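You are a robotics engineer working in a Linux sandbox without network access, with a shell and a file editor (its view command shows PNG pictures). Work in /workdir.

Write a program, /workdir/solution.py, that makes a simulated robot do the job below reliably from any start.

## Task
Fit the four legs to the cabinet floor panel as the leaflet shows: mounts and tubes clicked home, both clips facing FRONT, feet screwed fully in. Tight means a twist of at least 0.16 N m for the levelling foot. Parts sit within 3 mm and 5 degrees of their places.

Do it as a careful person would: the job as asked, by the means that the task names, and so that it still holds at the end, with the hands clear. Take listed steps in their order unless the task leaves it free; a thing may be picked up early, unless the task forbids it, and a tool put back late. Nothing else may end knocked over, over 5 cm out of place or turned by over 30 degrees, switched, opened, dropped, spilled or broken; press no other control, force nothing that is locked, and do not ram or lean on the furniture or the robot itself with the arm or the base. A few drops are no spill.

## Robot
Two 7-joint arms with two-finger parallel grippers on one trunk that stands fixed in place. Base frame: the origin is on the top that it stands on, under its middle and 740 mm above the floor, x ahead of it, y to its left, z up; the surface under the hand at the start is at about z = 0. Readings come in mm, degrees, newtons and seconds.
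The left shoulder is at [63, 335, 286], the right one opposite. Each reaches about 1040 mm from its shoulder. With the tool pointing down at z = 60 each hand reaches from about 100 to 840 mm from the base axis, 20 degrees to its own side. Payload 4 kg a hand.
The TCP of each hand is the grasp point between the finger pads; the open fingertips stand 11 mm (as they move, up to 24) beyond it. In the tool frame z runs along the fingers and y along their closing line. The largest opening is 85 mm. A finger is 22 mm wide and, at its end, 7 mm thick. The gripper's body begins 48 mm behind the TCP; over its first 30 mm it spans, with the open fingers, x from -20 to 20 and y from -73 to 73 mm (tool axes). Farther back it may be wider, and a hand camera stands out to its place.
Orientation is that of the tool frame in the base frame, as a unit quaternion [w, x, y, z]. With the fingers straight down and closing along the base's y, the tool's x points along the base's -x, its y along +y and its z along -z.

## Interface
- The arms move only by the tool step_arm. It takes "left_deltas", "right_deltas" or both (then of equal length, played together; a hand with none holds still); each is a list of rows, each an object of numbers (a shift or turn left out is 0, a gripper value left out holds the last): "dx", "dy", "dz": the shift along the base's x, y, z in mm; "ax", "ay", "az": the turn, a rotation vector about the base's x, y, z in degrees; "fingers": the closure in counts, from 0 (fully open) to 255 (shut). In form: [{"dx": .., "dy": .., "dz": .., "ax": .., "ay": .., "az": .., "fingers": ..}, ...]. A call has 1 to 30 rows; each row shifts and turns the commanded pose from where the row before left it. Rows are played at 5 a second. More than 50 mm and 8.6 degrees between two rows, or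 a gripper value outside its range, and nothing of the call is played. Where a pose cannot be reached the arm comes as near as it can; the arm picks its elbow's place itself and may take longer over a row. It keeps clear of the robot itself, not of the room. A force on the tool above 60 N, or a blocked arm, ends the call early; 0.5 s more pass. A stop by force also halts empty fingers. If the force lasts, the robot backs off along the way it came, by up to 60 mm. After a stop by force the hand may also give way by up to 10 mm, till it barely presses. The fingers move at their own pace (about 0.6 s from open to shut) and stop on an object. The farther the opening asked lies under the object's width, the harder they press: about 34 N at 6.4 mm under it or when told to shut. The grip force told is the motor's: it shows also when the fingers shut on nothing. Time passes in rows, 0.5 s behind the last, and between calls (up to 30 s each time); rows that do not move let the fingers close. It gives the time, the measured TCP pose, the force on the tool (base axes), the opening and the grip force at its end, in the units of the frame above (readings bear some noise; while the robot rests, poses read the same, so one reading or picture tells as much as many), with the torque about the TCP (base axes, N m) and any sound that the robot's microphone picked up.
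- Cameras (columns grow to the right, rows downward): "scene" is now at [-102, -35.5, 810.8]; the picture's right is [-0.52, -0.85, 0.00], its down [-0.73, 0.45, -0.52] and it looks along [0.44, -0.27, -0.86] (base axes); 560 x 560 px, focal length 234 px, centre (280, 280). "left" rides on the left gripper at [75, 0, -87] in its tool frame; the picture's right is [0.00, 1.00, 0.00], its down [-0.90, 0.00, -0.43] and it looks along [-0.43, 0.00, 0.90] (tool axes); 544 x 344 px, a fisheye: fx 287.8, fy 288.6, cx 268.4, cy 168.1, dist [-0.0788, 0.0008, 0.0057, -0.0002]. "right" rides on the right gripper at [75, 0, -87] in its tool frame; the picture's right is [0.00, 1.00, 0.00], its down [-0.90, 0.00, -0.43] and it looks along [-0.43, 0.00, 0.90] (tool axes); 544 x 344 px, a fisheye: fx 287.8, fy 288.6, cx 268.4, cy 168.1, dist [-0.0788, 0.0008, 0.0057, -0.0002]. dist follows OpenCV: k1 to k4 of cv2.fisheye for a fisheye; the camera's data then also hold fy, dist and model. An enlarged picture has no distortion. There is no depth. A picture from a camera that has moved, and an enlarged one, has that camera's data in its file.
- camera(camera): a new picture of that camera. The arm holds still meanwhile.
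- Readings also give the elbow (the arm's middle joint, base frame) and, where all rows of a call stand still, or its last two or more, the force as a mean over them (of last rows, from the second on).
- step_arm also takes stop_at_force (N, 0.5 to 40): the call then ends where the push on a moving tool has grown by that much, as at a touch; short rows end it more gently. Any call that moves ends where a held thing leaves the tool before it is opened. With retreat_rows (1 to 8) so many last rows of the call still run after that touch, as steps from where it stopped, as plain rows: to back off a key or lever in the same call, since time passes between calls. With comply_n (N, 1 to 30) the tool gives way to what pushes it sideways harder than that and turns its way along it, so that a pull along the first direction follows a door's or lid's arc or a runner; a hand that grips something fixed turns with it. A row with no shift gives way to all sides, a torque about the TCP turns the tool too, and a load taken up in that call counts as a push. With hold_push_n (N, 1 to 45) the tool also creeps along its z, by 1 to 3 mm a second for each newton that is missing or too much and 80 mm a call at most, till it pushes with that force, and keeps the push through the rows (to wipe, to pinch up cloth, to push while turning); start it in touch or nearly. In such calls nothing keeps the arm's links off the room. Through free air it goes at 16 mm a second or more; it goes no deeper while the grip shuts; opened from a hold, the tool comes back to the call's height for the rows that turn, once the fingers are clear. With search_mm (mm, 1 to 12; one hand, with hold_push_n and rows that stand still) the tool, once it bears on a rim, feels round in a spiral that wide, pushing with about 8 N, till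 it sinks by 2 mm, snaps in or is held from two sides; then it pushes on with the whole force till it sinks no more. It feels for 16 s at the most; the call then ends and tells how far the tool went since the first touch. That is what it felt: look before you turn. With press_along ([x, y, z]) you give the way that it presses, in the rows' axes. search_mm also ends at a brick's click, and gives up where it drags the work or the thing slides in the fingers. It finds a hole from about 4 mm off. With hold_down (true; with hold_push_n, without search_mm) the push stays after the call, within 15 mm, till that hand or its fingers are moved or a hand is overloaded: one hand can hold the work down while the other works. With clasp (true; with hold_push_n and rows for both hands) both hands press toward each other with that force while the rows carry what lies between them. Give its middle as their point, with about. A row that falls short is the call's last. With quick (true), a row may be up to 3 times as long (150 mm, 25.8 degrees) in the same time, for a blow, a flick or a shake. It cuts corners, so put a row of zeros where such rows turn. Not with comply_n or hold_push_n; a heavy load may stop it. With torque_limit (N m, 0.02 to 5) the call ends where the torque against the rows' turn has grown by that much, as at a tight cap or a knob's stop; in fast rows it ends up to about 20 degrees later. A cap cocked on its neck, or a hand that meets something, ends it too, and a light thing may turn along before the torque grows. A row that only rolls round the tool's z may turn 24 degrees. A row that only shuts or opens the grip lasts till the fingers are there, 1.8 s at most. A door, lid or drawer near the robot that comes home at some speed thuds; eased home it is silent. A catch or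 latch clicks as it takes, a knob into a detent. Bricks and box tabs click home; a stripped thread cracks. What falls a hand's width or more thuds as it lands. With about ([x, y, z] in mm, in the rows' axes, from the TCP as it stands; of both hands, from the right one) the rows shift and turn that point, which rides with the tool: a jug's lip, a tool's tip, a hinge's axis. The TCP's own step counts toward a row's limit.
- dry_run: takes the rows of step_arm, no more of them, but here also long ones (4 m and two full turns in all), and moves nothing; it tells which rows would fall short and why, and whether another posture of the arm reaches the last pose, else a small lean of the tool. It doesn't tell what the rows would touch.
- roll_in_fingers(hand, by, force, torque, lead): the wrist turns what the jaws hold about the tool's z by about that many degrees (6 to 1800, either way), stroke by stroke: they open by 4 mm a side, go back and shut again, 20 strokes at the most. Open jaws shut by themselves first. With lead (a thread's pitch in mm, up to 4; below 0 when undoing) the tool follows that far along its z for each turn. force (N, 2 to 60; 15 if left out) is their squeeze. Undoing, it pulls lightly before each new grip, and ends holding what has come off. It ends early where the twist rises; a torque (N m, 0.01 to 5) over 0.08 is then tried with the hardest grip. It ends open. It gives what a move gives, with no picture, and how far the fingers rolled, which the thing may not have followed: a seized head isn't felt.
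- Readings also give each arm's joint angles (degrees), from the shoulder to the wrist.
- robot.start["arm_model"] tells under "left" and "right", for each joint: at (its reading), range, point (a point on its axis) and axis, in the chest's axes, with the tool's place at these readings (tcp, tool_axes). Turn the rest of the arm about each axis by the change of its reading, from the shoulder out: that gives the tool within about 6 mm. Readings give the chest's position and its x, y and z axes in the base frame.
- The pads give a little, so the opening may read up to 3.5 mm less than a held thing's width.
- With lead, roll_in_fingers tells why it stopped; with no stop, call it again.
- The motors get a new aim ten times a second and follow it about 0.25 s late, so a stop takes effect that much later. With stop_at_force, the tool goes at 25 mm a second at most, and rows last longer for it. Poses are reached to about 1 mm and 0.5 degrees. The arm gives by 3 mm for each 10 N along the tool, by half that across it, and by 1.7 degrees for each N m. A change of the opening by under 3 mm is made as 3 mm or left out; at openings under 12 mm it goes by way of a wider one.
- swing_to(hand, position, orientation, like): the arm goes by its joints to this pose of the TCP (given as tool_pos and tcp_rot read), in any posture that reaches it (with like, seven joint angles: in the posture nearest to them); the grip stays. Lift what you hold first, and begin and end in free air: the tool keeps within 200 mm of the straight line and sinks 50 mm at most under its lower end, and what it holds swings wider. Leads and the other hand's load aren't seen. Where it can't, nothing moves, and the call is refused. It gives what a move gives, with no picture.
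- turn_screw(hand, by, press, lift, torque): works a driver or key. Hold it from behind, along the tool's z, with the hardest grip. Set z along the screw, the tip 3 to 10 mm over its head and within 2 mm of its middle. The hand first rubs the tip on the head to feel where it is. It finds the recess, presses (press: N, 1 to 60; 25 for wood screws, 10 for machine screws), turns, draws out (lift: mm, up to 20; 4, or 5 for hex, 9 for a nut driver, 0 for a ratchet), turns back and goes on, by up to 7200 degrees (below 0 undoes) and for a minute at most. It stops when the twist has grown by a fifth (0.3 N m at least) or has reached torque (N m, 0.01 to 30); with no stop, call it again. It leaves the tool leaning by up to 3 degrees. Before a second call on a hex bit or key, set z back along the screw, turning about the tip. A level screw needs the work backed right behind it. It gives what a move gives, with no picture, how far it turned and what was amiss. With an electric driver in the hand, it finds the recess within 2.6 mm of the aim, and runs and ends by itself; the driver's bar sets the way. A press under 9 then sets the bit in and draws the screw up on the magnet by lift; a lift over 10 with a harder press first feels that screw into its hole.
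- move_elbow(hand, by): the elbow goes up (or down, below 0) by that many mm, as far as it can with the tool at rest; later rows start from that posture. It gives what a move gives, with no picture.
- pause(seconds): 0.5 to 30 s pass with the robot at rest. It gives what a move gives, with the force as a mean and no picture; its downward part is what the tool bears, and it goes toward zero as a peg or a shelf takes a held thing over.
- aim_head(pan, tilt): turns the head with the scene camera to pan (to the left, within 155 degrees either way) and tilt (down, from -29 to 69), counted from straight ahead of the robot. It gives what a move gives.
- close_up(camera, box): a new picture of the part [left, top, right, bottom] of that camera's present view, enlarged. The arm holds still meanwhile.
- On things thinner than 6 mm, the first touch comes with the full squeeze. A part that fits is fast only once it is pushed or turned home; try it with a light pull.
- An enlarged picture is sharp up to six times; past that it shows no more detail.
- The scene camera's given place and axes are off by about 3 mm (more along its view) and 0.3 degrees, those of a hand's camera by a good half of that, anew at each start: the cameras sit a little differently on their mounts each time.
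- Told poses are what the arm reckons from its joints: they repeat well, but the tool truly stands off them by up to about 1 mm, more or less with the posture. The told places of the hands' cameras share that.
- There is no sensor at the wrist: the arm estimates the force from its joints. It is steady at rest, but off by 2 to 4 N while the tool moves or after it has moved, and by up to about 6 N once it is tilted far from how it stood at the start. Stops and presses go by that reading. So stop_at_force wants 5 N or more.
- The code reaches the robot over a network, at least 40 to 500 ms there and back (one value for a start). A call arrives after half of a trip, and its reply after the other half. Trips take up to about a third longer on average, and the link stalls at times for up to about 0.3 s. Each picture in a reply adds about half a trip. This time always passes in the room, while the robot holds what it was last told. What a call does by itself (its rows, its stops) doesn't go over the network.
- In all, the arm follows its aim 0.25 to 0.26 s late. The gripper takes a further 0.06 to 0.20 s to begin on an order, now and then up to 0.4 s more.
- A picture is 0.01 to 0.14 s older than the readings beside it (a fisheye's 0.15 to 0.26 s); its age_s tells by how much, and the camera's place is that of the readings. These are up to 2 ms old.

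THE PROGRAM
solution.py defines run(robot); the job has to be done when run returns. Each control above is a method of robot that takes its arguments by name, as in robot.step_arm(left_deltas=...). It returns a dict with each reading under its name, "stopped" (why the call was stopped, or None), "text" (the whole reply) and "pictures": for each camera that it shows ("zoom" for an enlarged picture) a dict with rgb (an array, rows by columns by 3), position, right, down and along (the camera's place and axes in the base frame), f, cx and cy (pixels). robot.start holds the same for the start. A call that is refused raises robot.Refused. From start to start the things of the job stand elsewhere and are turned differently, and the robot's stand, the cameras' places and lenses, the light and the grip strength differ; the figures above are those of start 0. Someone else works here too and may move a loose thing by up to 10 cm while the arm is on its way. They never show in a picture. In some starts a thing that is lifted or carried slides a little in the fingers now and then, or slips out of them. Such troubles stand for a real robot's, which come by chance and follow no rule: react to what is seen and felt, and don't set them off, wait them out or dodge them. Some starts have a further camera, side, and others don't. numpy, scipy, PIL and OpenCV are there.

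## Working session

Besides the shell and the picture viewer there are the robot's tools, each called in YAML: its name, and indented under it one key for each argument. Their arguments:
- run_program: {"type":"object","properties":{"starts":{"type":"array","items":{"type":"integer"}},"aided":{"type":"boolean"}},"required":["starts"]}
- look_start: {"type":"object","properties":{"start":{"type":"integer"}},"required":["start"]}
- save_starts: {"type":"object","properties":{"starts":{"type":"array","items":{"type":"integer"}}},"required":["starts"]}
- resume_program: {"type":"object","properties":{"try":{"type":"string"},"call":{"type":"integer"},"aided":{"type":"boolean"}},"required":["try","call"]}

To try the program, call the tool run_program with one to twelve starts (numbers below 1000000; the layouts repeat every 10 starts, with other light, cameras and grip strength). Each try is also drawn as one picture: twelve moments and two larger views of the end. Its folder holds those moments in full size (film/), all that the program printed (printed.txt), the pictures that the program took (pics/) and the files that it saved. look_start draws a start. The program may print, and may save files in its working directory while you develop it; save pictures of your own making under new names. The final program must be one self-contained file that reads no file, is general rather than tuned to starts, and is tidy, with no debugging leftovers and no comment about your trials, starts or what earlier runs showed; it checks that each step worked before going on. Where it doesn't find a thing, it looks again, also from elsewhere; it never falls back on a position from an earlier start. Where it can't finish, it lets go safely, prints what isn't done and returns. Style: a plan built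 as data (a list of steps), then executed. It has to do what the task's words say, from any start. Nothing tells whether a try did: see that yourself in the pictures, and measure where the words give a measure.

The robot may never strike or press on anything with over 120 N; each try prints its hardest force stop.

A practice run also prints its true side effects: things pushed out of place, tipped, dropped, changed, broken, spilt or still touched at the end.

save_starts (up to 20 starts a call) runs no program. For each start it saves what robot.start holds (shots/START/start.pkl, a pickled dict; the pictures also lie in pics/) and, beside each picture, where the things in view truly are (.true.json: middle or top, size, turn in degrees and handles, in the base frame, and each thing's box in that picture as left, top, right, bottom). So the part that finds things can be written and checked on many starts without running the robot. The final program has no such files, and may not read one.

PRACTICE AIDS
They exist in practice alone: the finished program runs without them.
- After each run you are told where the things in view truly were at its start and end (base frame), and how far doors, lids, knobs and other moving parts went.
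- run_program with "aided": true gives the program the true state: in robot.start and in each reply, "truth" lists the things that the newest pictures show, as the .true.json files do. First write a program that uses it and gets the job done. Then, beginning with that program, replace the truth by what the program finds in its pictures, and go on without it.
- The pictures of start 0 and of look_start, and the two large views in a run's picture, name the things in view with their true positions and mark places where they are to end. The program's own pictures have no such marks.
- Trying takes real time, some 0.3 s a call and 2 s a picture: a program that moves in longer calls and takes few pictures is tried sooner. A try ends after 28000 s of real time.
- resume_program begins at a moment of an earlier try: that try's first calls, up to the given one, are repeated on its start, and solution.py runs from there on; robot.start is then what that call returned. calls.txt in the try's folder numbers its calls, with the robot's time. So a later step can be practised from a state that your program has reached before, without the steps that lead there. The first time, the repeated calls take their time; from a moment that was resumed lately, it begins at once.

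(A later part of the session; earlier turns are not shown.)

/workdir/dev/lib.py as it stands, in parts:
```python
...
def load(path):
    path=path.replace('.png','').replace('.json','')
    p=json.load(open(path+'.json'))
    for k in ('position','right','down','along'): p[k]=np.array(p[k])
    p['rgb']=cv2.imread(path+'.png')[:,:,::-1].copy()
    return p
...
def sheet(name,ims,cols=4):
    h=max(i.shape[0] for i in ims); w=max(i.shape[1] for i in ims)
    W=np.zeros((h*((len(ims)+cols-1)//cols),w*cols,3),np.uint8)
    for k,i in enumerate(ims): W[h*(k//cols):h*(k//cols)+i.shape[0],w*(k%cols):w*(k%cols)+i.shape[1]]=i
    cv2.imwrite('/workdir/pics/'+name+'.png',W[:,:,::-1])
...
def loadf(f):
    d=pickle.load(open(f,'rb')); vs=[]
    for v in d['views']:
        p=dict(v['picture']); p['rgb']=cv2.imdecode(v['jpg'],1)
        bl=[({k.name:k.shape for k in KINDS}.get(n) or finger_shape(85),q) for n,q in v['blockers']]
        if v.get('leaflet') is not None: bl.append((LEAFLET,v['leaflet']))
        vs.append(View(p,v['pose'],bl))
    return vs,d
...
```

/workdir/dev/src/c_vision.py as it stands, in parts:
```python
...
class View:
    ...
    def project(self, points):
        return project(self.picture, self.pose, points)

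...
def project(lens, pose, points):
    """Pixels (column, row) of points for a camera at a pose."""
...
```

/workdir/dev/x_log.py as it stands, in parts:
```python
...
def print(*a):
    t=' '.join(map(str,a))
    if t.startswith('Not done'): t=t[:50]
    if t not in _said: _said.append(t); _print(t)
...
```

```bash
cd /workdir/dev; cat src/c_vision.py
```

```text
# ---------------------------------------------------------------- seeing

CELL = 48.0
CELLS = np.array([(x, y, 0) for x in np.arange(-130, 800, CELL) for y in np.arange(-1000, 1000, CELL)], float)


class View:
    """A picture with its camera's pose; `blockers` are (shape, pose) pairs that may hide things."""

    def __init__(self, picture, pose=None, blockers=()):
        self.picture, self.blockers = picture, list(blockers)
        self.pose = camera_pose(picture) if pose is None else pose
        red, green, blue = cv2.split(cv2.GaussianBlur(picture["rgb"].astype(np.float32), (0, 0), 0.6))
        self.channels = [np.log((red + 2 * green + blue) / 4 + 10),
                         np.log(np.maximum(red - 0.55 * blue, 0) + 10), np.log(blue + 15)]
        self.size = np.array(red.shape[::-1])

    @property
    def eye(self):
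        return self.pose[:3, 3]

    def project(self, points):
        return project(self.picture, self.pose, points)

    def scale(self, point):
        """Pixels a mm at a point."""
        return self.picture["f"] / np.linalg.norm(point - self.eye)

    def shows(self, points, border=2, beyond=False):
        """Which points lie in the picture with no blocker ahead of them, nor (beyond) behind them."""
        pixels = self.project(points)
        shown = np.all((pixels > border) & (pixels < self.size - 1 - border), -1)
        for shape, pose in self.blockers:
            back = inverse(pose)
            shown[shown] = ~shape.hides(apply(back, self.eye), apply(back, points[shown]), beyond)
        return shown

    def edges(self, shape, pose):
        """The shape's edge rows that the picture shows, their pixels and their outward normals."""
        rows = shape.edges(apply(inverse(pose), self.eye))
        rows = rows[self.shows(apply(pose, rows[:, :3]))]
        pixels, ahead, outside = (self.project(apply(pose, rows[:, :3] + 0.1 * step))
                                  for step in (0, rows[:, 3:6], rows[:, 6:9]))
        normals = unit(ahead - pixels) @ [[0, 1], [-1, 0]]
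        return rows, pixels, normals * np.sign(np.sum(normals * (outside - pixels), 1))[:, None]

    def steps(self, rows, pixels, normals, reach, scale, count=3):
        """The strongest steps in brightness across each edge: their offsets and strengths."""
        blur = max(0.8, 0.12 * scale)
        pitch = blur / 2
        offsets = np.arange(-int(reach / pitch) - 6, int(reach / pitch) + 7) * pitch
        profiles = np.zeros((len(rows), len(offsets)), np.float32)
        for along in np.linspace(-0.6, 0.6, 5) * scale:
            at = (pixels + along * normals @ [[0, 1], [-1, 0]])[:, None] + offsets[:, None] * normals[:, None]
            for channel in np.unique(rows[:, 9]).astype(int):
                own = rows[:, 9] == channel
                profiles[own] += cv2.remap(self.channels[channel], at[own].astype(np.float32), None,
                                           cv2.INTER_LINEAR, borderMode=cv2.BORDER_REPLICATE) / 5
        taps = np.arange(-5, 6) * np.exp(-np.arange(-5, 6) ** 2 / 8)
        rise = cv2.filter2D(profiles, -1, (taps / taps[6:].sum())[None].astype(np.float32))[:, 5:-5]
        rise = np.where(rows[:, 10:11] == 0, abs(rise), rise * rows[:, 10:11])
        before, middle, after = rise[:, :-2], rise[:, 1:-1], rise[:, 2:]
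        peaks = np.where((middle > before) & (middle >= after), middle, 0)
        places = offsets[6:-6] + pitch * (after - before) / np.maximum(4 * middle - 2 * before - 2 * after, 1e-6)
        best = np.argsort(-peaks, 1)[:, :count]
        peaks = np.take_along_axis(peaks, best, 1)
        strength = np.clip((peaks - 0.03) / 0.09, 0, 1) * np.sqrt(np.clip(peaks / (peaks[:, :1] + 1e-6), 0, 1))
        return np.where(peaks > 0, np.take_along_axis(places, best, 1), 0), strength


def camera_pose(picture):
    pose = frame(picture["position"])
    axes = np.c_[picture["right"], picture["down"], picture["along"]]
    pose[:3, :3] = Rotation.from_matrix(axes).as_matrix()
    return pose


def project(lens, pose, points):
    """Pixels (column, row) of points for a camera at a pose."""
    x, y, z = np.moveaxis((points - pose[:3, 3]) @ pose[:3, :3], -1, 0)
    if lens.get("model") == "fisheye":
        off = np.maximum(np.hypot(x, y), 1e-9)
        angle = np.minimum(np.arctan2(off, z), 1.5)
        gain = angle * (1 + sum(k * angle ** (2 * n + 2) for n, k in enumerate(lens["dist"]))) / off
    else:
        gain = 1 / np.maximum(z, 1e-3)
    return np.stack([lens["cx"] - 0.5 + lens["f"] * x * gain,
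                     lens["cy"] - 0.5 + lens.get("fy", lens["f"]) * y * gain], -1)


def match(rates, offsets, strength, weights, spread, sofar, reach, fine):
    """Robust linear fit of edge offsets (mm): the step, and how well each edge then agrees."""
    step, prior = np.zeros(len(spread)), np.diag(1 / np.square(spread))
    for width in np.geomspace(max(reach / 2, fine), fine, 8):
        miss = offsets - (rates @ step)[:, None]
        belief = strength * np.exp(-0.5 * (miss / width) ** 2)
        belief *= (weights / (belief.sum(1) + 0.15) / (3 * width) ** 2)[:, None]
        step = np.linalg.solve(rates.T * belief.sum(1) @ rates + prior,
                               rates.T @ np.sum(belief * offsets, 1) - prior @ sofar)
    miss = offsets - (rates @ step)[:, None]
    return step, np.max(strength * np.exp(-0.5 * (miss / (2 * fine)) ** 4), 1)


def fit(views, shape, guess, spread, reach=2.5, axes=None):
    """Lays a shape's edges on those of the pictures.

    `spread` tells how far the pose may be off along and about `axes` (the base's if None).
    Returns the pose, the share of its edges found, and their number.
    """
    axes = frame(guess[:3, 3]) if axes is None else axes
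    local, total = inverse(axes) @ guess, np.zeros(6)
    pose, score, weights = guess, 0.0, ()
    scales = [view.scale(apply(guess, shape.table[:, :3].mean(0))) for view in views]
    fine = max(0.25, 0.5 / min(scales))
    for share in (1.0, 0.6, 0.4):
        span, found = max(reach * share, 4 * fine), []
        for view, scale in zip(views, scales):
            rows, pixels, normals = view.edges(shape, pose)
            if len(rows) < 10:
                return pose, 0.0, len(rows)
            offsets, strength = view.steps(rows, pixels, normals, span * scale, scale)
            moved = [view.project(apply(axes @ nudge(total + 0.1 * e) @ local, rows[:, :3])) for e in np.eye(6)]
            rates = np.sum((np.array(moved) - pixels) * normals, -1).T / (0.1 * scale)
            found.append((rates, offsets / scale, strength, rows[:, 11]))
        rates, offsets, strength, weights = map(np.concatenate, zip(*found))
        step, agree = match(rates, offsets, strength, weights, spread, total, span, fine)
        total = total + step
        pose, score = axes @ nudge(total) @ local, np.average(agree, weights=weights)
    return pose, score, len(weights)


def refit(views, shape, guesses, spread, axes):
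    """The best fit from the guesses and from starts to all sides of the best, while that helps."""
    best = max((fit(views, shape, guess, spread, axes=axes) for guess in guesses), key=SECOND)
    steps = [way * size for size in np.diag(spread) if size.max() > 1 for way in (-1.2, 1.2)]
    for _ in range(4):
        starts = [best[0]] + [axes @ nudge(step) @ inverse(axes) @ best[0] for step in steps]
        other = max((fit(views, shape, start, spread, axes=axes) for start in starts), key=SECOND)
        gain, best = other[1] - best[1], max(best, other, key=SECOND)
        if gain < 0.02:
            break
    return fit(views, shape, best[0], spread, 1.2, axes)


class Slopes:
    """Directions of a picture's edges, coarse enough to search on a grid of `step` mm."""

    def __init__(self, view, scale, step=2.0):
        self.view, self.zoom = view, min(1.0, 3.0 / (step * scale))
        self.fields = []
        for channel in view.channels:
            small = cv2.resize(channel, None, fx=self.zoom, fy=self.zoom, interpolation=cv2.INTER_AREA)
            slope = np.dstack([cv2.Sobel(small, -1, 1, 0), cv2.Sobel(small, -1, 0, 1)]) / 4
            slope /= np.sqrt(np.sum(slope ** 2, 2, keepdims=True) + 0.1 ** 2)
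            self.fields.append(cv2.GaussianBlur(slope, (0, 0), 0.3 * step * scale * self.zoom))

    def best(self, shape, pose, shifts):
        """The shift of the pose that lays the shape's edges best on the picture's: score and pose."""
        rows, pixels, normals = self.view.edges(shape, pose)
        if len(rows) < shape.least:
            return 0.0, pose
        thin = slice(None, None, max(1, len(rows) // 70))
        rows, pixels, normals = rows[thin], pixels[thin], normals[thin]
        points = apply(pose, rows[:, :3])
        rates = np.stack([self.view.project(points + e) - pixels for e in np.eye(3)], 1)
        at = (((pixels[:, None] + shifts @ rates) + 0.5) * self.zoom - 0.5).astype(np.float32)
        total = np.zeros(len(shifts))
        for channel in np.unique(rows[:, 9]).astype(int):
            own = rows[:, 9] == channel
            slope = cv2.remap(self.fields[channel], at[own], None, cv2.INTER_LINEAR)
            along = slope[..., 0] * normals[own, :1] + slope[..., 1] * normals[own, 1:]
            sign = rows[own, 10:11]
            total += rows[own, 11] @ np.where(sign == 0, abs(along), np.maximum(along * sign, -0.1))
        return total.max() / rows[:, 11].sum(), shifted(pose, shifts[total.argmax()])


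def plane(centre, half, step):
    """A level square of points, in rows and columns."""
    line = np.arange(-int(half / step), int(half / step) + 1) * step
    return centre + np.stack(np.meshgrid(line, line, 0.0), -1)[:, :, 0]


def grid(half, step):
    """Level shifts up to `half` either way."""
    return plane(0.0, half, step).reshape(-1, 3)


def search(view, shape, poses, shifts, keep=3):
    """The likeliest of the poses, each after its best shift."""
    slopes = Slopes(view, view.scale(poses[0][:3, 3]))
    found = sorted((slopes.best(shape, pose, shifts) for pose in poses), key=FIRST, reverse=True)
    return [pose for _, pose in found[:keep]]


class Ground:
    """A view laid on a level plane: 1 where it shows plastic, -1 where wood, 0 where it cannot tell."""

    STEP = 2.5

    def __init__(self, view, kind, centre, half):
        self.eye, self.points = view.eye, plane(centre, half, self.STEP)
        shown = view.shows(self.points.reshape(-1, 3), beyond=True).reshape(len(self.points), -1)
        shown = cv2.erode(shown.astype(np.uint8), np.ones((3, 3), np.uint8)) > 0
        blur = max(0.5, 0.3 * self.STEP * view.scale(view.eye * [1, 1, 0]))
        red, _, blue = cv2.split(cv2.GaussianBlur(view.picture["rgb"].astype(np.float32), (0, 0), blur) + 2)
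        warmth = cv2.remap(np.log(red / blue), view.project(self.points).astype(np.float32), None, cv2.INTER_LINEAR)
        wood = np.percentile(warmth[shown], 70) if shown.any() else 0.0
        nearby = cv2.medianBlur(np.clip(128 + 200 * (warmth - wood) * shown, 0, 255).astype(np.uint8), 51)
        paleness = wood + np.maximum((nearby - 128.0) / 200, -0.12) - warmth
        self.signs = (np.clip(2.5 * (paleness / kind.paleness - 1), -0.4, 1) * shown).astype(np.float32)

    def cast(self, points):
        """The cells (column, row) in which points are seen."""
        seen = self.eye + (points - self.eye) * (self.points[0, 0, 2] - self.eye[2]) / (points[..., 2:] - self.eye[2])
        return (seen - self.points[0, 0])[..., :2] / self.STEP

    def overlaps(self, shape, pose, shifts):
        """For each shift of a pose: how much plastic its silhouette covers, less wood in it and plastic round it."""
        middle = apply(pose, shape.middle)
        stencil, anchor = np.zeros((57, 57), np.uint8), self.cast(middle)
        for hull in shape.hulls:
            cells = np.round(4 * (self.cast(apply(pose, hull)) - anchor + 28)).astype(np.int32)
            cv2.fillConvexPoly(stencil, cv2.convexHull(cells), 1, shift=2)
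        border = cv2.dilate(stencil, np.ones((5, 5), np.uint8)) - stencil
        sums = sum(cv2.filter2D(signs, -1, kernel.astype(np.float32), borderType=cv2.BORDER_CONSTANT)
                   for signs, kernel in ((self.signs, stencil), (-np.maximum(self.signs, 0), border)))
        return cv2.remap(sums, self.cast(middle + shifts)[None].astype(np.float32), None, cv2.INTER_LINEAR)[0]

    def blobs(self):
        """The middles of the patches of plastic that are about as large as a part."""
        patches = cv2.morphologyEx((self.signs > 0).astype(np.uint8), cv2.MORPH_CLOSE, np.ones((3, 3), np.uint8))
        count, labels, sizes, _ = cv2.connectedComponentsWithStats(patches)
        return [self.points[labels == label].mean(0) for label in range(1, count)
                if 250 < sizes[label, 4] * self.STEP ** 2 < 9000 and 6 <= min(sizes[label, 2:4])
                and max(sizes[label, 2:4]) * self.STEP < 160]


def locate(views, kind, place, floor):
    """The pose and the score of a part that lies in any way near a place, on a floor or a little higher."""
    shape, spread = kind.shape, [3, 3, 3, 8, 8, 8]
    grounds = [Ground(view, kind, place, 110) for view in views]
    shifts = np.vstack([grid(40, 2.5) + (floor + height) * UP for height in (0, 6, 12, 19, 25, 30, 37)])

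    def cover(pose, shifts=np.zeros((1, 3))):
        sums = np.mean([ground.overlaps(shape, pose, shifts) for ground in grounds], 0)
        sums /= 1 + np.sum(shifts[:, :2] ** 2, 1) / 40 ** 2
        return sums.max(), shifted(pose, shifts[sums.argmax()])

    def ranked(poses):
        found = [cover(pose, shifts) for pose in frame(place * [1, 1, 0]) @ poses]
        return [pose for _, pose in sorted(found, key=FIRST, reverse=True)]

    def evidence(result):
        pose, score, count = result
        sunk = apply(pose, shape.corners)[:, 2].min() < floor - 4
        return 0.0 if sunk else (score - 0.2) * np.sqrt(count * max(cover(pose)[0] - 20, 0))

    starts, leaning = [ranked(poses)[0] for poses in kind.tumbles()], ranked(kind.turnings())
    for _ in range(4):
        starts.append(next(pose for pose in leaning if all(kind.unlike(pose, other) > 25 for other in starts)))
    fits = [fit(views, shape, start, spread, 5.0, frame(apply(start, shape.middle))) for start in starts]
    fits = [refit(views, shape, [pose], spread, frame(apply(pose, shape.middle)))
            for pose, _, _ in sorted(fits, key=evidence)[-3:]]
    best = max(fits, key=evidence)
    return best[0], best[1] * (evidence(best) > 0)


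def colour_maps(view):
    """Where a picture is dark or grey plastic, and where it is white and narrow."""
    red, _, blue = cv2.split(np.log(cv2.GaussianBlur(view.picture["rgb"].astype(np.float32), (0, 0), 0.8) + 10))
    warmth, grey = red - blue, view.channels[GREY]
    wooden = warmth > np.percentile(warmth[grey > np.percentile(grey, 30)], 55)
    wood_warmth, wood_grey = np.median(warmth[wooden]), np.median(grey[wooden])
    pale = warmth < wood_warmth - 0.22
    plastic = (pale & (grey < wood_grey + 0.15)) | (grey < wood_grey - 0.7)
    width = int(12 * view.scale(view.eye * [1, 1, 0])) | 1
    ridge = cv2.morphologyEx(view.channels[BLUE], cv2.MORPH_TOPHAT, np.ones((width, width), np.uint8))
    return plastic, pale & (ridge > 0.25)


def share_on(view, mask, places, pattern):
    """For each place, the share of the pattern's points round it that lie on the mask."""
    at = view.project(places[:, None] + pattern).astype(np.float32)
    return np.concatenate([cv2.remap(mask.astype(np.float32), chunk, None, cv2.INTER_NEAREST).mean(1)
                           for chunk in np.array_split(at, len(at) // 30000 + 1)])


def scan(view, kind):
    """The poses at which a view seems to show parts of a kind as they are laid out, best first."""
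    plastic, white = colour_maps(view)
    shape, shifts, found = kind.far_shape, grid(CELL / 2, 2.0), []
    slopes = Slopes(view, view.scale(view.eye * [1, 1, 0]))
    sharp = view.picture["f"] / np.linalg.norm(CELLS - view.eye, axis=1) > 0.45
    for cell in CELLS[sharp & view.shows(CELLS + 20 * UP, -20)]:
        for height in kind.stands:
            places = cell + height * UP + shape.middle + shifts
            if shape.channel == BLUE:
                likely = share_on(view, white, places, np.c_[arc(19), np.zeros(61)]) > 0.25
            else:
                likely = share_on(view, plastic, places, grid(10, 5)) > 0.75
            if likely.any():
                poses = frame(cell + height * UP, np.arange(0, 360 / len(kind.turns), kind.step))
                found.append(max((slopes.best(shape, pose, shifts[likely]) for pose in poses), key=FIRST))
    return [pose for score, pose in sorted(found, key=FIRST, reverse=True) if score > kind.floors[0]]


def sample(view, points):
    """Brightness at points."""
    at = view.project(points).astype(np.float32)
    return cv2.remap(view.channels[GREY], at.reshape(-1, at.shape[-2], 2), None, cv2.INTER_LINEAR)


def dark_spots(view, centre, half=650, step=1.5):
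    """Places at the height of the panel's top where a picture shows a spot of a hole's size."""
    points = plane(np.r_[centre[:2], PANEL_TOP], half, step)
    grey = cv2.GaussianBlur(sample(view, points), (0, 0), 1.8 / step)
    ring = np.zeros((15, 15), np.uint8)
    cv2.circle(ring, (7, 7), round(9 / step), 1)
    depth = cv2.erode(grey, ring) - grey
    peaks = (depth == cv2.dilate(depth, np.ones((7, 7), np.uint8))) & (depth > 0.15)
    return points[peaks][view.shows(points[peaks])]


def find_panel(view):
    """The panel's pose from its holes and its lettering, or None."""
    spots = dark_spots(view, view.eye + view.pose[:3, 2] * view.eye[2])
    gaps = spots[:, None] - spots
    best, most = None, 5
    for a, b in np.argwhere(abs(np.linalg.norm(gaps, axis=2) - 64) < 3):
        yaw = np.degrees(np.arctan2(gaps[a, b, 0], -gaps[a, b, 1]))
        for x, y in SITES.values():
            holes = apply(frame((spots[a] + spots[b]) / 2, yaw), np.c_[HOLES - (x, y), np.zeros(8)])
            misses = np.linalg.norm(holes[:, None] - spots, axis=2)
            near = misses.min(1) < 10
            if near.sum() > most:
                seen, model = spots[misses.argmin(1)[near]], HOLES[near] @ [1, 1j]
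                turn = np.vdot(model - model.mean(), seen[:, :2] @ [1, 1j])
                pose = frame(seen.mean(0), np.angle(turn, deg=True)) @ frame(np.r_[-HOLES[near].mean(0), 0])
                if abs(apply(pose, np.c_[HOLES[near], np.zeros(len(seen))]) - seen).max() < 3.5:
                    best, most = pose, near.sum()
    if best is None:
        return None
    ways = [best, best @ frame(yaw=180)]
    if not all(view.shows(apply(way, LETTERING)).mean() > 0.8 for way in ways):
        return None
    print_marks = [np.median(abs(sample(view, apply(way, LETTERING)) - sample(view, apply(way, LETTERING + (0, 4, 0)))))
                   for way in ways]
    return ways[int(np.argmax(print_marks))] if max(print_marks) > 2 * min(print_marks) else None


def find_leaflet(view, panel):
    """The pose of the leaflet that stands by the panel, and how well it shows."""
    shape, shifts = LEAFLET, grid(100, 8.0)
    slopes = Slopes(view, view.scale(panel[:3, 3]), 8.0)
    poses = [frame(panel[:3, 3] * [1, 1, 0] + (x, y, 0), yaw)
             for x in (0, 200, 400) for y in (-200, 0, 200) for yaw in range(-45, 46, 3)]
    _, pose = max((slopes.best(shape, pose, shifts) for pose in poses), key=FIRST)
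    return fit([view], shape, pose, [10, 10, 0.01, 0.01, 0.01, 3], 16.0)[:2]


def calibrate(views, shape, guess):
    """How the camera truly sits against its supposed pose, from views of one level thing."""
    sightings = []
    for view in views:
        pose, score, _ = fit([view], shape, guess, [4, 4, 2, 0.3, 0.3, 2], 6.0)
        if score > 0.6:
            sightings.append((view, view.project(apply(pose, shape.table[::5, :3]))))
    if len(sightings) < len(views) - 1:
        return None

    def misses(values):
        points = apply(guess @ frame(values[6:9], values[9]), shape.table[::5, :3])
        seen = [(project(view.picture, view.pose @ nudge(values[:6]), points) - pixels).ravel()
                / (view.scale(guess[:3, 3]) * 0.15 * np.sqrt(len(points))) for view, pixels in sightings]
        return np.concatenate(seen + [values / [3, 3, 3, 0.25, 0.25, 0.25, 9, 9, 0.3, 9]])

    values = least_squares(misses, np.zeros(10)).x
    return nudge(values[:6])
```

```bash
cd /workdir/dev; cat x_log.py x_drop.py x_e5.py sq.sh rec.sh lib.py; ls /workdir/runs | tail -30
```

```text
import time as _t, traceback as _tb, pickle as _pk
np.set_printoptions(suppress=True,precision=1,linewidth=220)
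_F=open('log.txt','a'); _J=[None]
def _show(T): return np.r_[T[:3,3],angles(T)]
def _log(*a):
    _F.write('%6.1f '%_J[0].link.readings['clock']+' '.join(str(x) for x in a)+'\n'); _F.flush()
def _truth(p,r=70):
    return ' '.join('%s(%d,%d,%d)%d/%d'%(t['name'][-4:],*t['centre'],t['yaw'],t['tilt']) for t in _J[0].link.readings.get('truth',[]) if 'centre' in t and np.hypot(t['centre'][0]-p[0],t['centre'][1]-p[1])<r and t['name'][-4:] in('ount','tube','clip','foot'))
_init=Job.__init__
def _i(self,robot): _init(self,robot); _J[0]=self; self.link.n=0; self.link.sounds=[]
Job.__init__=_i
_call=Link.call
def _c(self,control,**kw):
    r=_call(self,control,**kw); self.n+=1
    a=_J[0].arm; o={k[:9]:(round(v,2) if isinstance(v,float) else v) for k,v in kw.items() if not k.endswith('deltas') and k not in('press_along','position','orientation','like')}
    heard=[l for l in r['text'].splitlines() if l.startswith('heard')]
    self.sounds+=[h[7:] for h in heard]
    if control not in('close_up','camera'):
        rows=kw.get(a.name+'_deltas',[])
        _log('  #%d'%self.n,control[:4],a.name[0],len(rows),o or '',_show(a.pose@FINGERS_DOWN),'F',np.array(a.reading('ft_force')),'T',[round(x,2) for x in a.reading('torque')],'w',a.reading('width'),int(a.reading('finger_force')),'J',*[int(x) for x in a.reading('joint angles')],(r['stopped'] or '')[:70],'OOR' if 'out of reach' in r['text'] else '',*heard,_truth(a.pose[:3,3],45))
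    return r
Link.call=_c
_LF=[]
_fit=refit
def refit(views,shape,*a,**k):
    r=_fit(views,shape,*a,**k); _LF.append((views[0],shape,r)); return r
def _pack(v): return dict(pose=v.pose,picture={a:b for a,b in v.picture.items() if a!='rgb'},jpg=cv2.imencode('.png',v.picture['rgb'])[1],blockers=[(([k.name for k in KINDS if k.shape is s]+['finger'])[0],p) for s,p in v.blockers if s is not LEAFLET],leaflet=_J[0].world.leaflet)
_locate=locate
def locate(views,kind,place,floor):
    t=_t.time(); r=_locate(views,kind,place,floor); j=_J[0]
    _pk.dump(dict(views=[_pack(v) for v in views],kind=kind.name,place=place,floor=floor,fit=r,truth=j.link.readings.get('truth')),open('l%03d.pkl'%j.link.n,'wb'))
    _log('locate',kind.name,place,'->',Part(kind,r[0]).middle,'lean %.0f score %.2f %.0fs'%(lean_of(r[0]),r[1],_t.time()-t),_truth(place,50)); return r
_ginit=Ground.__init__; _blobs=Ground.blobs
def _gi(self,view,kind,centre,half): _ginit(self,view,kind,centre,half); self.args=view,kind,centre,half
def _b(self):
    r=_blobs(self); j=_J[0]; view,kind,centre,half=self.args
    _pk.dump(dict(views=[_pack(view)],kind=kind.name,place=centre,half=half,leaflet=j.world.leaflet,truth=j.link.readings.get('truth')),open('f%03d_%d.pkl'%(j.link.n,_t.time()*10%1000),'wb'))
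    _log('blobs',kind.name,*['%d,%d%s'%(*p[:2],'c'*int(j.world.cluttered(p))) for p in sorted(r,key=lambda p:np.linalg.norm(p-centre))[:8]]); return r
Ground.__init__=_gi; Ground.blobs=_b
def _keep(tag):
    if not _LF: return ''
    v,s,(p,sc,n)=max(_LF,key=lambda x:x[2][1]); k=_J[0].link.n
    im=(255*(v.picture['rgb']/255.)**0.7).astype(np.uint8)[:,:,::-1].copy()
    rows,px,_=v.edges(s,p)
    for r,q in zip(rows,px): cv2.circle(im,(int(q[0]*16),int(q[1]*16)),18,[(0,255,0),(0,0,255),(255,128,0)][int(r[9])],-1,cv2.LINE_AA,4)
    cv2.imwrite('o%03d_%s.jpg'%(k,tag),im)
    _pk.dump(dict(pose=v.pose,picture={a:b for a,b in v.picture.items() if a!='rgb'},jpg=cv2.imencode('.png',v.picture['rgb'])[1],tool=_J[0].arm.pose,width=_J[0].arm.width,fit=p,truth=_J[0].link.readings.get('truth'),score=sc,kind=[k.name+w for k in KINDS for w,x in(('',k.shape),('_standing',k.standing)) if x is s][:1],load=_J[0].arm.load and _J[0].arm.load[1]),open('v%03d_%s.pkl'%(k,tag),'wb'))
    return 'score %.2f n %d'%(sc,n)
def _wrap(cls,name,after=None,keep=False):
    f=getattr(cls,name)
    def g(self,*a,**k):
        _LF.clear(); job=_J[0]
        if not after: _log(name.upper(),*[getattr(x,'name',x if isinstance(x,str) else '') for x in a])
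        try: r=f(self,*a,**k)
        except Trouble as e:
            _log(name,'TROUBLE',e,_keep(name) if keep else ''); raise
        if after: _log(name,after(job,r,*a),_keep(name) if keep else '')
        return r
    setattr(cls,name,g); return f,g
_wrap(Job,'sight',lambda j,r,s,g,*a:'None' if r is None else '%s d %s'%(_show(r),difference(g,r)),True)
_wrap(Job,'sight_load',lambda j,r,*a:'%s contact %s'%(j.held.kind.name,np.r_[apply(FINGERS_DOWN@j.arm.load[1],j.held.kind.grip.centre),angles(inverse(FINGERS_DOWN@j.arm.load[1]))]),True)
_wrap(Job,'calibrate',lambda j,r,*a:j.arm.mounting[:3,3])
_wrap(Job,'choose',lambda j,r,*a:'%s %s grasp %s cost %.1f'%(r[1][1].name,_show(r[0].pose),angles(r[1][2]@FINGERS_DOWN),r[1][0]))
_wrap(Job,'stroke',lambda j,r,s,*a:'%s turned %.0f %s'%(r,s.turned,a))
_wrap(World,'take_in',lambda j,r,*a:' '.join('%s%d'%(k.name[0],k.count-j.world.missing(k)) for k in KINDS))
for _n in('look_round','turn_over','set_aside','lay_down'): _wrap(Job,_n)
def _step(title,f):
    def g(job,*a):
        _log('=====',title,'call',job.link.n); f(job,*a)
        if f is Job.survey: _log(' '.join('%s(%d,%d,%d)'%(p.kind.name[0],*p.pose[:3,3]) for p in job.world.loose))
    return g
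PLAN=[(t,_step(t,f),a) for t,f,a in PLAN]
_run=run
_said=[]
_print=print
def print(*a):
    t=' '.join(map(str,a))
    if t.startswith('Not done'): t=t[:50]
    if t not in _said: _said.append(t); _print(t)
def run(robot):
    t0=_t.time()
    try: _run(robot)
    except Exception: print(_tb.format_exc()[-700:])
    j=_J[0]; print('sim %.0f real %.0f calls %d'%(j.link.readings['clock'],_t.time()-t0,j.link.n),''.join(s[0] for s in j.link.sounds))

import random as _rnd
_SEED=2
_D=dict(plan=None,count={},armed=None)
_play=Arm.play
_take=Job.take
def _t2(self,part,arm,grip,grasp):
    if _D['plan'] is None:
        r=_D['rnd']=_rnd.Random(int(abs(self.link.robot.start['pictures']['scene']['rgb'][:50].astype(int).sum()))+_SEED)
        _D['plan']={k.name:r.randrange(k.count) for k in KINDS}
    n=part.kind.name; _D['armed']=None
    seated=sum(part.kind in s.kinds for s in self.world.sites.values())
    if _D['plan'].get(n)==seated:
        del _D['plan'][n]; _D['armed']='lift' if _D['rnd'].random()<0.3 else 'way'
    return _take(self,part,arm,grip,grasp)
Job.take=_t2
def _p2(self,steps,fingers=None,**o):
    j=_J[0]; steps=np.array(steps)
    if j.held and _D['armed'] and fingers is None and not o and len(steps)>3 and (_D['armed']=='lift' or np.linalg.norm(steps[:,:2].sum(0))>30):
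        k=_D['rnd'].randrange(3,len(steps)+1); w=self.width
        rows=[dict(zip(("dx","dy","dz","ax","ay","az"),map(float,s))) for s in steps[:k]]
        rows[max(k-3,0) if _D['armed']=='way' else k-1]['fingers']=int((85-w-7)*2.97)
        for f in range(0,len(rows),30): self.link.call('step_arm',**{self.name+'_deltas':rows[f:f+30]})
        _log('INJECT',j.held.kind.name,_D['armed'],self.pose[:3,3]); _print('>',j.held.kind.name,_D['armed'],self.pose[:3,3].round()); _D['armed']=None
        _play(self,[np.zeros(6)]*2); _play(self,[np.zeros(6)],fingers=0)
        return 'slipped'
    return _play(self,steps,fingers,**o)
Arm.play=_p2
PLAN=[s for s in PLAN if not s[0].startswith('screw')]
def setup(robot,panel,kinds,leaflet):
    job=_resume(robot); job.world.set_panel(frame(panel)); job.world.leaflet=frame(leaflet)
    for n,k in zip(SITES,kinds): job.world.sites[n].kinds=[dict(m=MOUNT,t=TUBE,c=CLIP,f=FOOT)[x] for x in k]
    for a in job.arms: a.calibrated=True
    job.world.missing=lambda k:0
    job.link.latches=job.world.latches
    return job
def mend(job,site):
    for _ in range(3):
        try: job.relatch(site); return True
        except Trouble as e: _print(e)
    return False
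#!/bin/bash
sed "s/ \+/ /g; s/\[ /[/g; s/'//g; s/ step//; s/, press_along: \[0, 0, -1\]//; s/stopped in row \([0-9]*\)[^:]*: the force on the tool changed.*pose now l[a-z]*/STOP\1/; s/stopped in row \([0-9]*\)[^:]*: the torque grew[^(]*  */TSTOP\1 /; s/stop_at_force/saf/; s/sight_load/L/; s/ contact//; s/score/s/; s/^.*016_start//; s/log.txt.//" | cut -c1-${1:-170}
#!/bin/bash
# rec.sh run start [lines]
grep -E "INJECT|blobs|locate|TROUBLE|OOR|TURN_OVER|SET_AS|stopped in.*force on the tool above|slipped|sight None" /workdir/runs/$1_start$2/log.txt | /workdir/dev/sq.sh ${4:-140} | uniq -f1 | sed 's/^ *[0-9.]* //' | head -${3:-30}
import glob,sys,json,time,os
import numpy as np, cv2
np.set_printoptions(suppress=True,precision=2,linewidth=200)
for f in sorted(glob.glob('/workdir/dev/src/[a-y]_*.py')):
    exec(compile(open(f).read(),f,'exec'))
def load(path):
    path=path.replace('.png','').replace('.json','')
    p=json.load(open(path+'.json'))
    for k in ('position','right','down','along'): p[k]=np.array(p[k])
    p['rgb']=cv2.imread(path+'.png')[:,:,::-1].copy()
    return p
def overlay(view,items,size=540,crop=True,gamma=0.7,text=''):
    im=(255*(view.picture['rgb']/255.)**gamma).astype(np.uint8)
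    E=[view.edges(s,p) for s,p in items]
    allp=np.vstack([e[1] for e in E]+[np.zeros((0,2))])
    if crop and len(allp)>3:
        c=(allp.max(0)+allp.min(0))/2; h=(allp.max(0)-allp.min(0)).max()*0.6
    else: c=view.size/2; h=view.size.max()/2
    k=size/(2*h); M=np.array([[k,0,size/2-k*c[0]],[0,k,size/2-k*c[1]]])
    out=cv2.warpAffine(im,M,(size,size),flags=cv2.INTER_CUBIC)
    for (rows,px,n) in E:
        for r,p in zip(rows,px):
            q=M@np.r_[p,1]
            cv2.circle(out,(int(q[0]*16),int(q[1]*16)),18,[(0,255,0),(255,0,0),(0,128,255)][int(r[9])],-1,cv2.LINE_AA,4)
    cv2.putText(out,text,(3,14),0,0.45,(255,255,0),1,cv2.LINE_AA)
    return out
def sheet(name,ims,cols=4):
    h=max(i.shape[0] for i in ims); w=max(i.shape[1] for i in ims)
    W=np.zeros((h*((len(ims)+cols-1)//cols),w*cols,3),np.uint8)
    for k,i in enumerate(ims): W[h*(k//cols):h*(k//cols)+i.shape[0],w*(k%cols):w*(k%cols)+i.shape[1]]=i
    cv2.imwrite('/workdir/pics/'+name+'.png',W[:,:,::-1])
def show(T): return np.r_[T[:3,3],angles(T)]
import pickle
def loadv(f,load=False):
    d=pickle.load(open(f,'rb')); p=dict(d['picture']); p['rgb']=cv2.imdecode(d['jpg'],1)
    v=View(p,None,[(finger_shape(d['width']),d['tool'])]); v.pose=d['pose']; return v,d
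def loadf(f):
    d=pickle.load(open(f,'rb')); vs=[]
    for v in d['views']:
        p=dict(v['picture']); p['rgb']=cv2.imdecode(v['jpg'],1)
        bl=[({k.name:k.shape for k in KINDS}.get(n) or finger_shape(85),q) for n,q in v['blockers']]
        if v.get('leaflet') is not None: bl.append((LEAFLET,v['leaflet']))
        vs.append(View(p,v['pose'],bl))
    return vs,d
def near(view,p,half=70,size=260,text=''):
    im=(255*(view.picture['rgb']/255.)**0.7).astype(np.uint8); p=np.array(p,float)
    c=view.project(p); h=half*view.scale(p); k=size/(2*h)
    out=cv2.warpAffine(im,np.array([[k,0,size/2-k*c[0]],[0,k,size/2-k*c[1]]]),(size,size),flags=cv2.INTER_CUBIC)
    cv2.putText(out,text,(3,14),0,0.45,(255,255,0),1,cv2.LINE_AA); return out
def agree(view,shape,pose,size=380,text=''):
    rows,px,n=view.edges(shape,pose); sc=view.scale(pose[:3,3]); off,st=view.steps(rows,px,n,1.0*sc,sc)
    ag=np.max(st*np.exp(-0.5*(off/sc/0.5)**4),1)
    im=(255*(view.picture['rgb']/255.)**0.7).astype(np.uint8)
    c=(px.max(0)+px.min(0))/2; h=(px.max(0)-px.min(0)).max()*0.6; k=size/(2*h); M=np.array([[k,0,size/2-k*c[0]],[0,k,size/2-k*c[1]]])
    out=cv2.warpAffine(im,M,(size,size),flags=cv2.INTER_CUBIC)
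    for a,p in zip(ag,px):
        q=M@np.r_[p,1]; cv2.circle(out,(int(q[0]*16),int(q[1]*16)),20,(int(255*(1-a)),int(255*a),0),-1,cv2.LINE_AA,4)
    cv2.putText(out,text,(3,14),0,0.45,(255,255,0),1,cv2.LINE_AA); return out
def gim(g,size=380,marks=()):
    s=g.signs; im=np.dstack([np.clip(s,0,1)*255,np.clip(s,0,1)*255,np.clip(-s/0.4,0,1)*140]).astype(np.uint8); k=size/len(s)
    im=cv2.resize(im,(size,size),interpolation=cv2.INTER_NEAREST)
    for p,c in marks: cv2.circle(im,tuple(int(x) for x in (g.cast(np.array(p,float))+0.5)*k),9,c,1)
    return im
038_start2
038_start3
038_start6
038_start7
038_start8
039_start20
039_start21
039_start22
039_start24
039_start27
039_start29
040_start27
041_start10
041_start11
041_start12
041_start13
041_start14
041_start15
041_start16
041_start17
041_start18
041_start19
042_start10
042_start11
042_start13
042_start14
042_start15
042_start17
042_start19
042_start22
```

```bash
cd /workdir/dev; export OMP_NUM_THREADS=1 OPENBLAS_NUM_THREADS=1
for s in 13 14 17; do echo == $s; grep -n -m1 -B7 "no free way" ../runs/042_start$s/log.txt | ./sq.sh 190; cat ../runs/042_start$s/printed.txt | head -12; done
```

```text
== 13
> mount way [350. -59. 115.]
click the back left mount home: the mount slipped out of the fingers
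> tube lift [ 438. -442.  112.]
click the back left tube home: the tube did not go home
> clip lift [384.  32.  70.]
slide the front right clip on: the clip slipped out of the fingers
slide the front right clip on: the clip did not go home
set the back left foot in: no free way for the left hand
Not done: set the back left foot in; set the back 
sim 714 real 667 calls 323 ssssssss
== 14
209- 444.9 #193 r 28 [285.6 -567.3 114. 65.4 0.2 -9.7] F [-0.5 1. 1. ] T [-0.25, -0.12, -0.03] w 56.3 0 J -69 18 -22 132 8 22 105 tube(288,-571,39)-118/68
210- 444.9 sight [307.6 -534.4 22.1 -30. 4.3 67.4] d [0.8 0. 0.3 0. -0. -0.1] s 0.63 n 144
211- 446.8 #195 r 2 [286.9 -567.7 104.8 65.8 0.8 -9.6] F [-1.2 0.8 1.2] T [-0.18, -0.18, -0.01] w 56.3 0 J -66 19 -20 133 10 19 103 tube(288,-571,39)-118/68
212- 449.8 #196 r 11 {stop_at_f: 12} [286.9 -567.2 55. 65.9 0.2 -9.7] F [-0.1 0.4 0.4] T [-0.17, -0.02, -0.09] w 56.3 0 J -60 27 -13 136 15 8 100 tube(288,-571,39)-118/68
213- 451.2 #197 r 1 [287. -567.3 55.1 65.9 0.2 -9.7] F [-0.1 0.4 0.5] T [-0.15, -0.02, -0.1] w 33.3 41 J -60 27 -13 136 15 8 100 tube(288,-571,39)-117/68
214- 453.4 #198 r 7 [287.2 -567.7 95.2 65.9 0.2 -9.7] F [0. -0.7 -0.4] T [-0.05, -0.07, 0.0] w 33.6 41 J -67 21 -20 133 12 17 102 tube(289,-572,76)-124/66
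215- 453.4 LAY_DOWN 
216: 453.4 lay_down TROUBLE no free way for the right hand 
click the back right mount home: the mount slipped out of the fingers
> mount lift [ 173. -137.   89.]
click the front left mount home: the mount slipped out of the fingers
> tube way [ 330. -500.  148.]
click the back right tube home: the tube slipped out of the fingers
click the back right tube home: no free way for the right hand
Not done: click the back right tube home; click th
sim 453 real 363 calls 198 stssss
== 17
372- 659.9 locate foot [245.2 -235.9 146. ] -> [242.1 -227. 117.8] lean 81 s 0.00 9s clip(241,-236,62)-89/0 ount(246,-236,28)91/0 tube(246,-236,73)-89/0
373- 659.9 LOOK_ROUND foot 
374- 668.6 #343 r 21 [248.4 -212.8 286.1 105.3 -15. -0.5] F [0.9 -0.1 -0.1] T [0.2, 0.18, 0.01] w 85.2 0 J -1 -11 -9 122 -17 71 103 clip(241,-236,62)-89/0 ount(246,-236,28)91/0 tube(246,-236
375- 668.6 blobs foot 36,-323c 16,-48c -47,-361
376- 672.5 #345 r 12 [-78.3 -253.1 141.6 104.7 29.9 -0.2] F [0.2 -0.1 -0.2] T [0.06, 0.12, 0.03] w 85.2 0 J -1 -43 -98 130 -34 80 34 
377- 675.1 #346 move r 0 {hand: right, by: 98.51} [-78.4 -252.6 141.5 104.7 29.9 -0.1] F [0.9 0.2 0.1] T [0.0, 0.19, -0.21] w 85.2 0 J -33 -20 -151 131 -17 61 1 
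378- 675.1 locate foot [-47.9 -362. 28. ] -> [-86.3 -401.8 58. ] lean 116 s 0.00 1s 
379: 675.1 look_round TROUBLE no free way for the right hand 
> mount way [ 230. -130.  115.]
click the front left mount home: the mount slipped out of the fingers
> tube way [ 309. -510.  203.]
click the front left tube home: the tube slipped out of the fingers
> clip lift [467.  -9.  64.]
slide the front right clip on: the clip slipped out of the fingers
> foot way [ 254. -231.  193.]
set the front left foot in: no free way for the right hand
Not done: set the front left foot in; set the fron
sim 675 real 597 calls 347 sssssstss
```

```bash
cd /workdir/dev; export OMP_NUM_THREADS=1 OPENBLAS_NUM_THREADS=1
cat t21.py; tail -22 ../runs/042_start13/log.txt | ./sq.sh 190; ls ../shots; python3 -c "
import pickle;s=pickle.load(open('../shots/0/start.pkl','rb'));print(s['arm_model'])"
```

```text
from lib import *
class R:
    class Refused(Exception): pass
    start=pickle.load(open('/workdir/shots/5/start.pkl','rb'))
j=Job(R); a=j.arms[0]
for tw in (0,90,130,145,-145):
  for r in (250,400,600):
    print(tw,r,[round(float(a.strain(a.from_polar([0,r,60,tw,t,0]))),2) for t in (0,-20,-45,-65,20,45)])
j.world.set_panel(frame((325,-130,19)))
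for a in j.arms: a.calibrated=True
site=j.world.sites['front left']
for k in KINDS:
    t=time.time(); p,v=j.resting_places(k,site); print(k.name,len(p),time.time()-t,{int(round(l)):round(float(v[np.round(lean_of(p))==round(l)].min()),1) for l in lean_of(p)})
print(cost(a,a.pose,50,j.world.obstacles()))
 711.9 #322 l 1 [243.9 -323.6 76.3 2.1 -9.6 -1.2] F [-1. 0.5 -1. ] T [-0.05, -0.3, 0.14] w 54.0 0 J 77 60 -1 49 11 67 -85 clip(241,-325,62)-88/0 ount(246,-325,28)-90/0 tube(246,-325,73)0/0
 714.5 #323 l 9 [243.8 -323.7 195.7 2.1 -9.6 -1.2] F [-1.9 -0.1 0.4] T [-0.16, -0.19, 0.11] w 54.0 0 J 77 56 -1 37 10 83 -81 clip(241,-325,62)-88/0 ount(246,-325,28)-90/0 tube(246,-325,73)0/
 714.5 ===== set the back left foot in call 323
 714.5 choose right [421.9 -564.1 0. -0. -0. -0. ] grasp [-90. -0. 0.] cost 2.9 
 714.5 ===== set the back left foot in call 323
 714.5 choose right [566.6 -541. -0. 0. -0. -0. ] grasp [-75. -0. 0.] cost 2.0 
 714.5 ===== set the back left foot in call 323
 714.5 choose right [96.9 -529.8 8. 0. 0. -0. ] grasp [-75. 22. 0.] cost 5.2 
 714.5 ===== set the back left foot in call 323
 714.5 choose right [119.2 -429.8 -0. 0. -0. 0. ] grasp [-45. 38. 0.] cost 8.2 
 714.5 ===== set the back left foot in call 323
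 714.5 choose right [421.9 -564.1 0. -0. -0. -0. ] grasp [-90. -0. 0.] cost 2.9 
 714.5 ===== set the back left foot in call 323
 714.5 choose right [566.6 -541. -0. 0. -0. -0. ] grasp [-75. -0. 0.] cost 2.0 
 714.5 ===== set the back left foot in call 323
 714.5 choose right [96.9 -529.8 8. 0. 0. -0. ] grasp [-75. 22. 0.] cost 5.2 
 714.5 ===== set the back left foot in call 323
 714.5 choose right [119.2 -429.8 -0. 0. -0. 0. ] grasp [-45. 38. 0.] cost 8.2 
 714.5 ===== set the back left foot in call 323
 714.5 choose right [421.9 -564.1 0. -0. -0. -0. ] grasp [-90. -0. 0.] cost 2.9 
 714.5 ===== set the back left foot in call 323
 714.5 choose right [566.6 -541. -0. 0. -0. -0. ] grasp [-75. -0. 0.] cost 2.0 
0
1
2
3
4
5
6
7
8
9
{'left': {'at': [32.67, 44.07, -11.43, 45.16, 7.92, 91.31, 139.29], 'range': [[-175.0, 175.0], [-126.0, 126.0], [-175.0, 175.0], [2.0, 145.0], [-175.0, 175.0], [-117.0, 117.0], [-175.0, 175.0]], 'point': [[60.0, 330.0, -128.3], [62.9, 334.5, 0.0], [189.5, 260.9, 151.2], [308.5, 177.1, 303.2], [462.3, 36.3, 308.9], [542.4, -32.9, 311.4], [542.3, -33.1, 143.9]], 'axis': [[0.0, 0.0, -1.0], [0.5398, 0.8418, 0.0], [0.5855, -0.3755, 0.7185], [0.649, 0.7482, -0.1379], [0.7573, -0.6527, 0.0232], [0.6528, 0.7575, -0.0002], [0.0001, -0.0003, -1.0]], 'slides': [False, False, False, False, False, False, False], 'tcp': [542.3, -33.2, 1.9], 'tool_axes': [[-1.0, 0.0007, -0.0001], [0.0007, 1.0, -0.0003], [0.0001, -0.0003, -1.0]]}, 'right': {'at': [-22.7, 22.23, 24.29, 75.66, -9.03, 84.0, -133.7], 'range': [[-175.0, 175.0], [-126.0, 126.0], [-175.0, 175.0], [2.0, 145.0], [-175.0, 175.0], [-117.0, 117.0], [-175.0, 175.0]], 'point': [[60.0, -330.0, -128.3], [57.9, -335.0, 0.0], [128.9, -371.5, 194.8], [206.8, -397.8, 388.5], [354.4, -543.3, 365.7], [427.3, -619.4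, 354.6], [427.4, -619.2, 187.1]], 'axis': [[0.0, 0.0, 1.0], [0.3859, 0.9226, 0.0], [-0.349, 0.146, -0.9257], [0.703, 0.6939, -0.1556], [-0.6868, 0.7193, 0.1048], [0.7233, 0.6906, 0.0005], [-0.0001, -0.0006, 1.0]], 'slides': [False, False, False, False, False, False, False], 'tcp': [427.4, -619.1, 45.1], 'tool_axes': [[-1.0, 0.0005, -0.0001], [0.0005, 1.0, 0.0006], [0.0001, 0.0006, -1.0]]}}
```

```bash
cd /workdir/dev; export OMP_NUM_THREADS=1 OPENBLAS_NUM_THREADS=1
for s in 19 15; do echo == $s; grep -E "INJECT|blobs|locate|TROUBLE" ../runs/042_start$s/log.txt | ./sq.sh 130 | awk '/INJECT/{n++} {a[n]=a[n] "\n" $0} END{print a[n]}' | head -16; done; ls ../runs/042_start19 | tr '\n' ' ' | cut -c1-600
```

```text
== 19

 332.2 INJECT tube way [357.6 -633.7 201.4]
 343.6 blobs tube 286,-660c 484,-793 657,-803c 649,-913c
 353.0 locate tube [484.2 -793.4 28. ] -> [486.6 -772.2 41.7] lean 163 s 0.00 4s foot(495,-775,22)-43/0
 359.9 blobs tube 283,-660c 514,-874 372,-922c 73,-354c
 369.6 locate tube [514.7 -874.8 28. ] -> [484.9 -832.7 65.2] lean 159 s 0.00 4s 
 381.5 blobs tube 383,-557 427,-713c 23,-636c 104,-368c 48,-321c 349,0c 284,20c 215,40c
 396.2 locate tube [383.6 -557.6 28. ] -> [353.3 -596.8 62.4] lean 153 s 0.00 4s ount(356,-575,28)-90/0
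 396.2 blobs tube 104,-370c 50,-321c 441,43c 439,143c 615,198c 686,258
 396.2 blobs tube 383,-556 23,-637c 106,-368c 276,-1210 49,-1139c 74,-1272 367,-1371
 406.6 blobs tube 288,-659c -158,-787c
 414.2 blobs tube 283,-656c -137,-180 32,-26c
 428.3 locate tube [-137.4 -180.2 28. ] -> [-180.4 -137. 69.1] lean 134 s 0.00 5s 
 441.1 blobs tube 16,-898 287,-1245 344,-1269 393,-1296 373,-1326 1028,-919 310,-1420 -32,92c
 451.3 locate tube [16.5 -898.6 28. ] -> [44.4 -940.9 89.4] lean 25 s 0.00 4s 
 463.8 blobs tube 282,-661c 325,-269 4,-863 405,-1163c 290,-1185 263,-1267 358,-1278 257,-1389
== 15

 759.2 INJECT foot way [260.3 -314.7 173. ]
 769.0 blobs foot 4,-55c
 775.4 blobs foot 168,-538c
 779.1 blobs foot 475,-706c
 779.1 blobs foot 465,380c 520,413c
 779.1 blobs foot 90,-385c 39,-296c
 794.9 blobs foot 335,-492c -96,-95 632,-531 483,-766 75,275c -25,402 6,458
 802.5 locate foot [-96.5 -96. 28. ] -> [-55.5 -56.6 72.3] lean 42 s 0.00 1s 
 824.3 locate foot [632.6 -531.4 28. ] -> [671.5 -576.2 25.9] lean 81 s 0.00 3s 
 832.6 locate foot [483.8 -766.2 28. ] -> [440.9 -804.5 72.5] lean 44 s 0.00 4s 
 856.8 locate foot [-25.6 402.3 28. ] -> [-60.7 442.4 69.6] lean 49 s 0.00 2s 
 870.8 locate foot [6.9 458.2 28. ] -> [-33.1 418.2 25.5] lean 87 s 0.00 1s 
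 881.4 blobs foot 445,-593 520,-592 438,-696 602,-620 554,-721 204,341c 270,352c 344,381c
 900.5 locate foot [445.2 -593.8 28. ] -> [485.3 -614.2 26.8] lean 67 s 0.00 3s 
 918.6 locate foot [520.6 -592.3 28. ] -> [559.4 -625.7 30.3] lean 97 s 0.00 2s 
calls.txt f069_407.pkl f148_722.pkl f154_880.pkl f164_92.pkl f168_229.pkl f168_249.pkl f170_332.pkl f172_389.pkl f179_625.pkl f187_835.pkl f189_893.pkl f191_948.pkl f193_8.pkl f195_74.pkl f197_142.pkl f199_211.pkl f306_737.pkl f308_774.pkl f313_841.pkl f327_214.pkl f327_240.pkl f329_310.pkl f346_677.pkl f348_718.pkl f350_766.pkl f352_817.pkl f354_862.pkl f356_914.pkl f358_969.pkl f360_18.pkl f362_62.pkl f364_95.pkl f366_131.pkl f372_204.pkl f386_578.pkl f393_726.pkl f396_789.pkl f414_136.pkl f416_181.pkl f418_233.pkl f420_284.pkl f422_327.pkl f424_370.pkl f426_420.pkl f428_469.pkl f430_515.pkl
```

```bash
cd /workdir/dev; export OMP_NUM_THREADS=1 OPENBLAS_NUM_THREADS=1
cat > t40.py <<'E'
from lib import *
ims=[]
for s in (19,15):
    d='/workdir/runs/042_start%d/'%s
    fs=sorted(glob.glob(d+'f*.pkl'))
    print([f.split('/')[-1] for f in fs][:22])
E
python3 t40.py; ls ../runs/042_start19/pics | head -8
```

```text
['f069_407.pkl', 'f148_722.pkl', 'f154_880.pkl', 'f164_92.pkl', 'f168_229.pkl', 'f168_249.pkl', 'f170_332.pkl', 'f172_389.pkl', 'f179_625.pkl', 'f187_835.pkl', 'f189_893.pkl', 'f191_948.pkl', 'f193_8.pkl', 'f195_74.pkl', 'f197_142.pkl', 'f199_211.pkl', 'f306_737.pkl', 'f308_774.pkl', 'f313_841.pkl', 'f327_214.pkl', 'f327_240.pkl', 'f329_310.pkl']
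['f067_233.pkl', 'f1008_746.pkl', 'f1010_792.pkl', 'f1012_829.pkl', 'f1014_875.pkl', 'f1017_922.pkl', 'f1019_971.pkl', 'f1021_15.pkl', 'f1023_47.pkl', 'f1025_83.pkl', 'f1031_144.pkl', 'f1031_162.pkl', 'f1031_183.pkl', 'f1034_250.pkl', 'f1070_838.pkl', 'f1094_265.pkl', 'f1106_485.pkl', 'f1108_547.pkl', 'f1110_604.pkl', 'f1112_654.pkl', 'f1115_715.pkl', 'f1117_764.pkl']
000_left.json
000_left.png
000_right.json
000_right.png
000_scene.json
000_scene.png
000_side.json
000_side.png
```

```bash
cd /workdir/dev; export OMP_NUM_THREADS=1 OPENBLAS_NUM_THREADS=1
cat > t40.py <<'E'
from lib import *
import re
ims=[]
def full(v,w=480):
    im=(255*(v.picture['rgb']/255.)**0.7).astype(np.uint8); k=w/im.shape[1]; return im,k
for s,lo,hi,true in ((19,140,168,(290,-661,24)),(15,380,440,(103,-402,18))):
    d='/workdir/runs/042_start%d/'%s
    fs=sorted(glob.glob(d+'f*.pkl'),key=lambda f:(int(re.findall(r'/f(\d+)',f)[0]),f))
    fs=[f for f in fs if loadf(f)[1]['kind']==('tube' if s==19 else 'foot')][:6]
    for f in fs[:6]:
        vs,dd=loadf(f); v=vs[0]; im,k=full(v); im=cv2.resize(im,None,fx=k,fy=k,interpolation=cv2.INTER_AREA)[:380]
        cv2.circle(im,tuple(int(x) for x in v.project(np.array(true,float))*k),16,(255,0,0),1)
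        cv2.putText(im,f[-14:],(3,14),0,0.45,(255,255,0),1); ims.append(im)
sheet('m1',ims,4)
E
python3 t40.py
```

```text
(no output)
```

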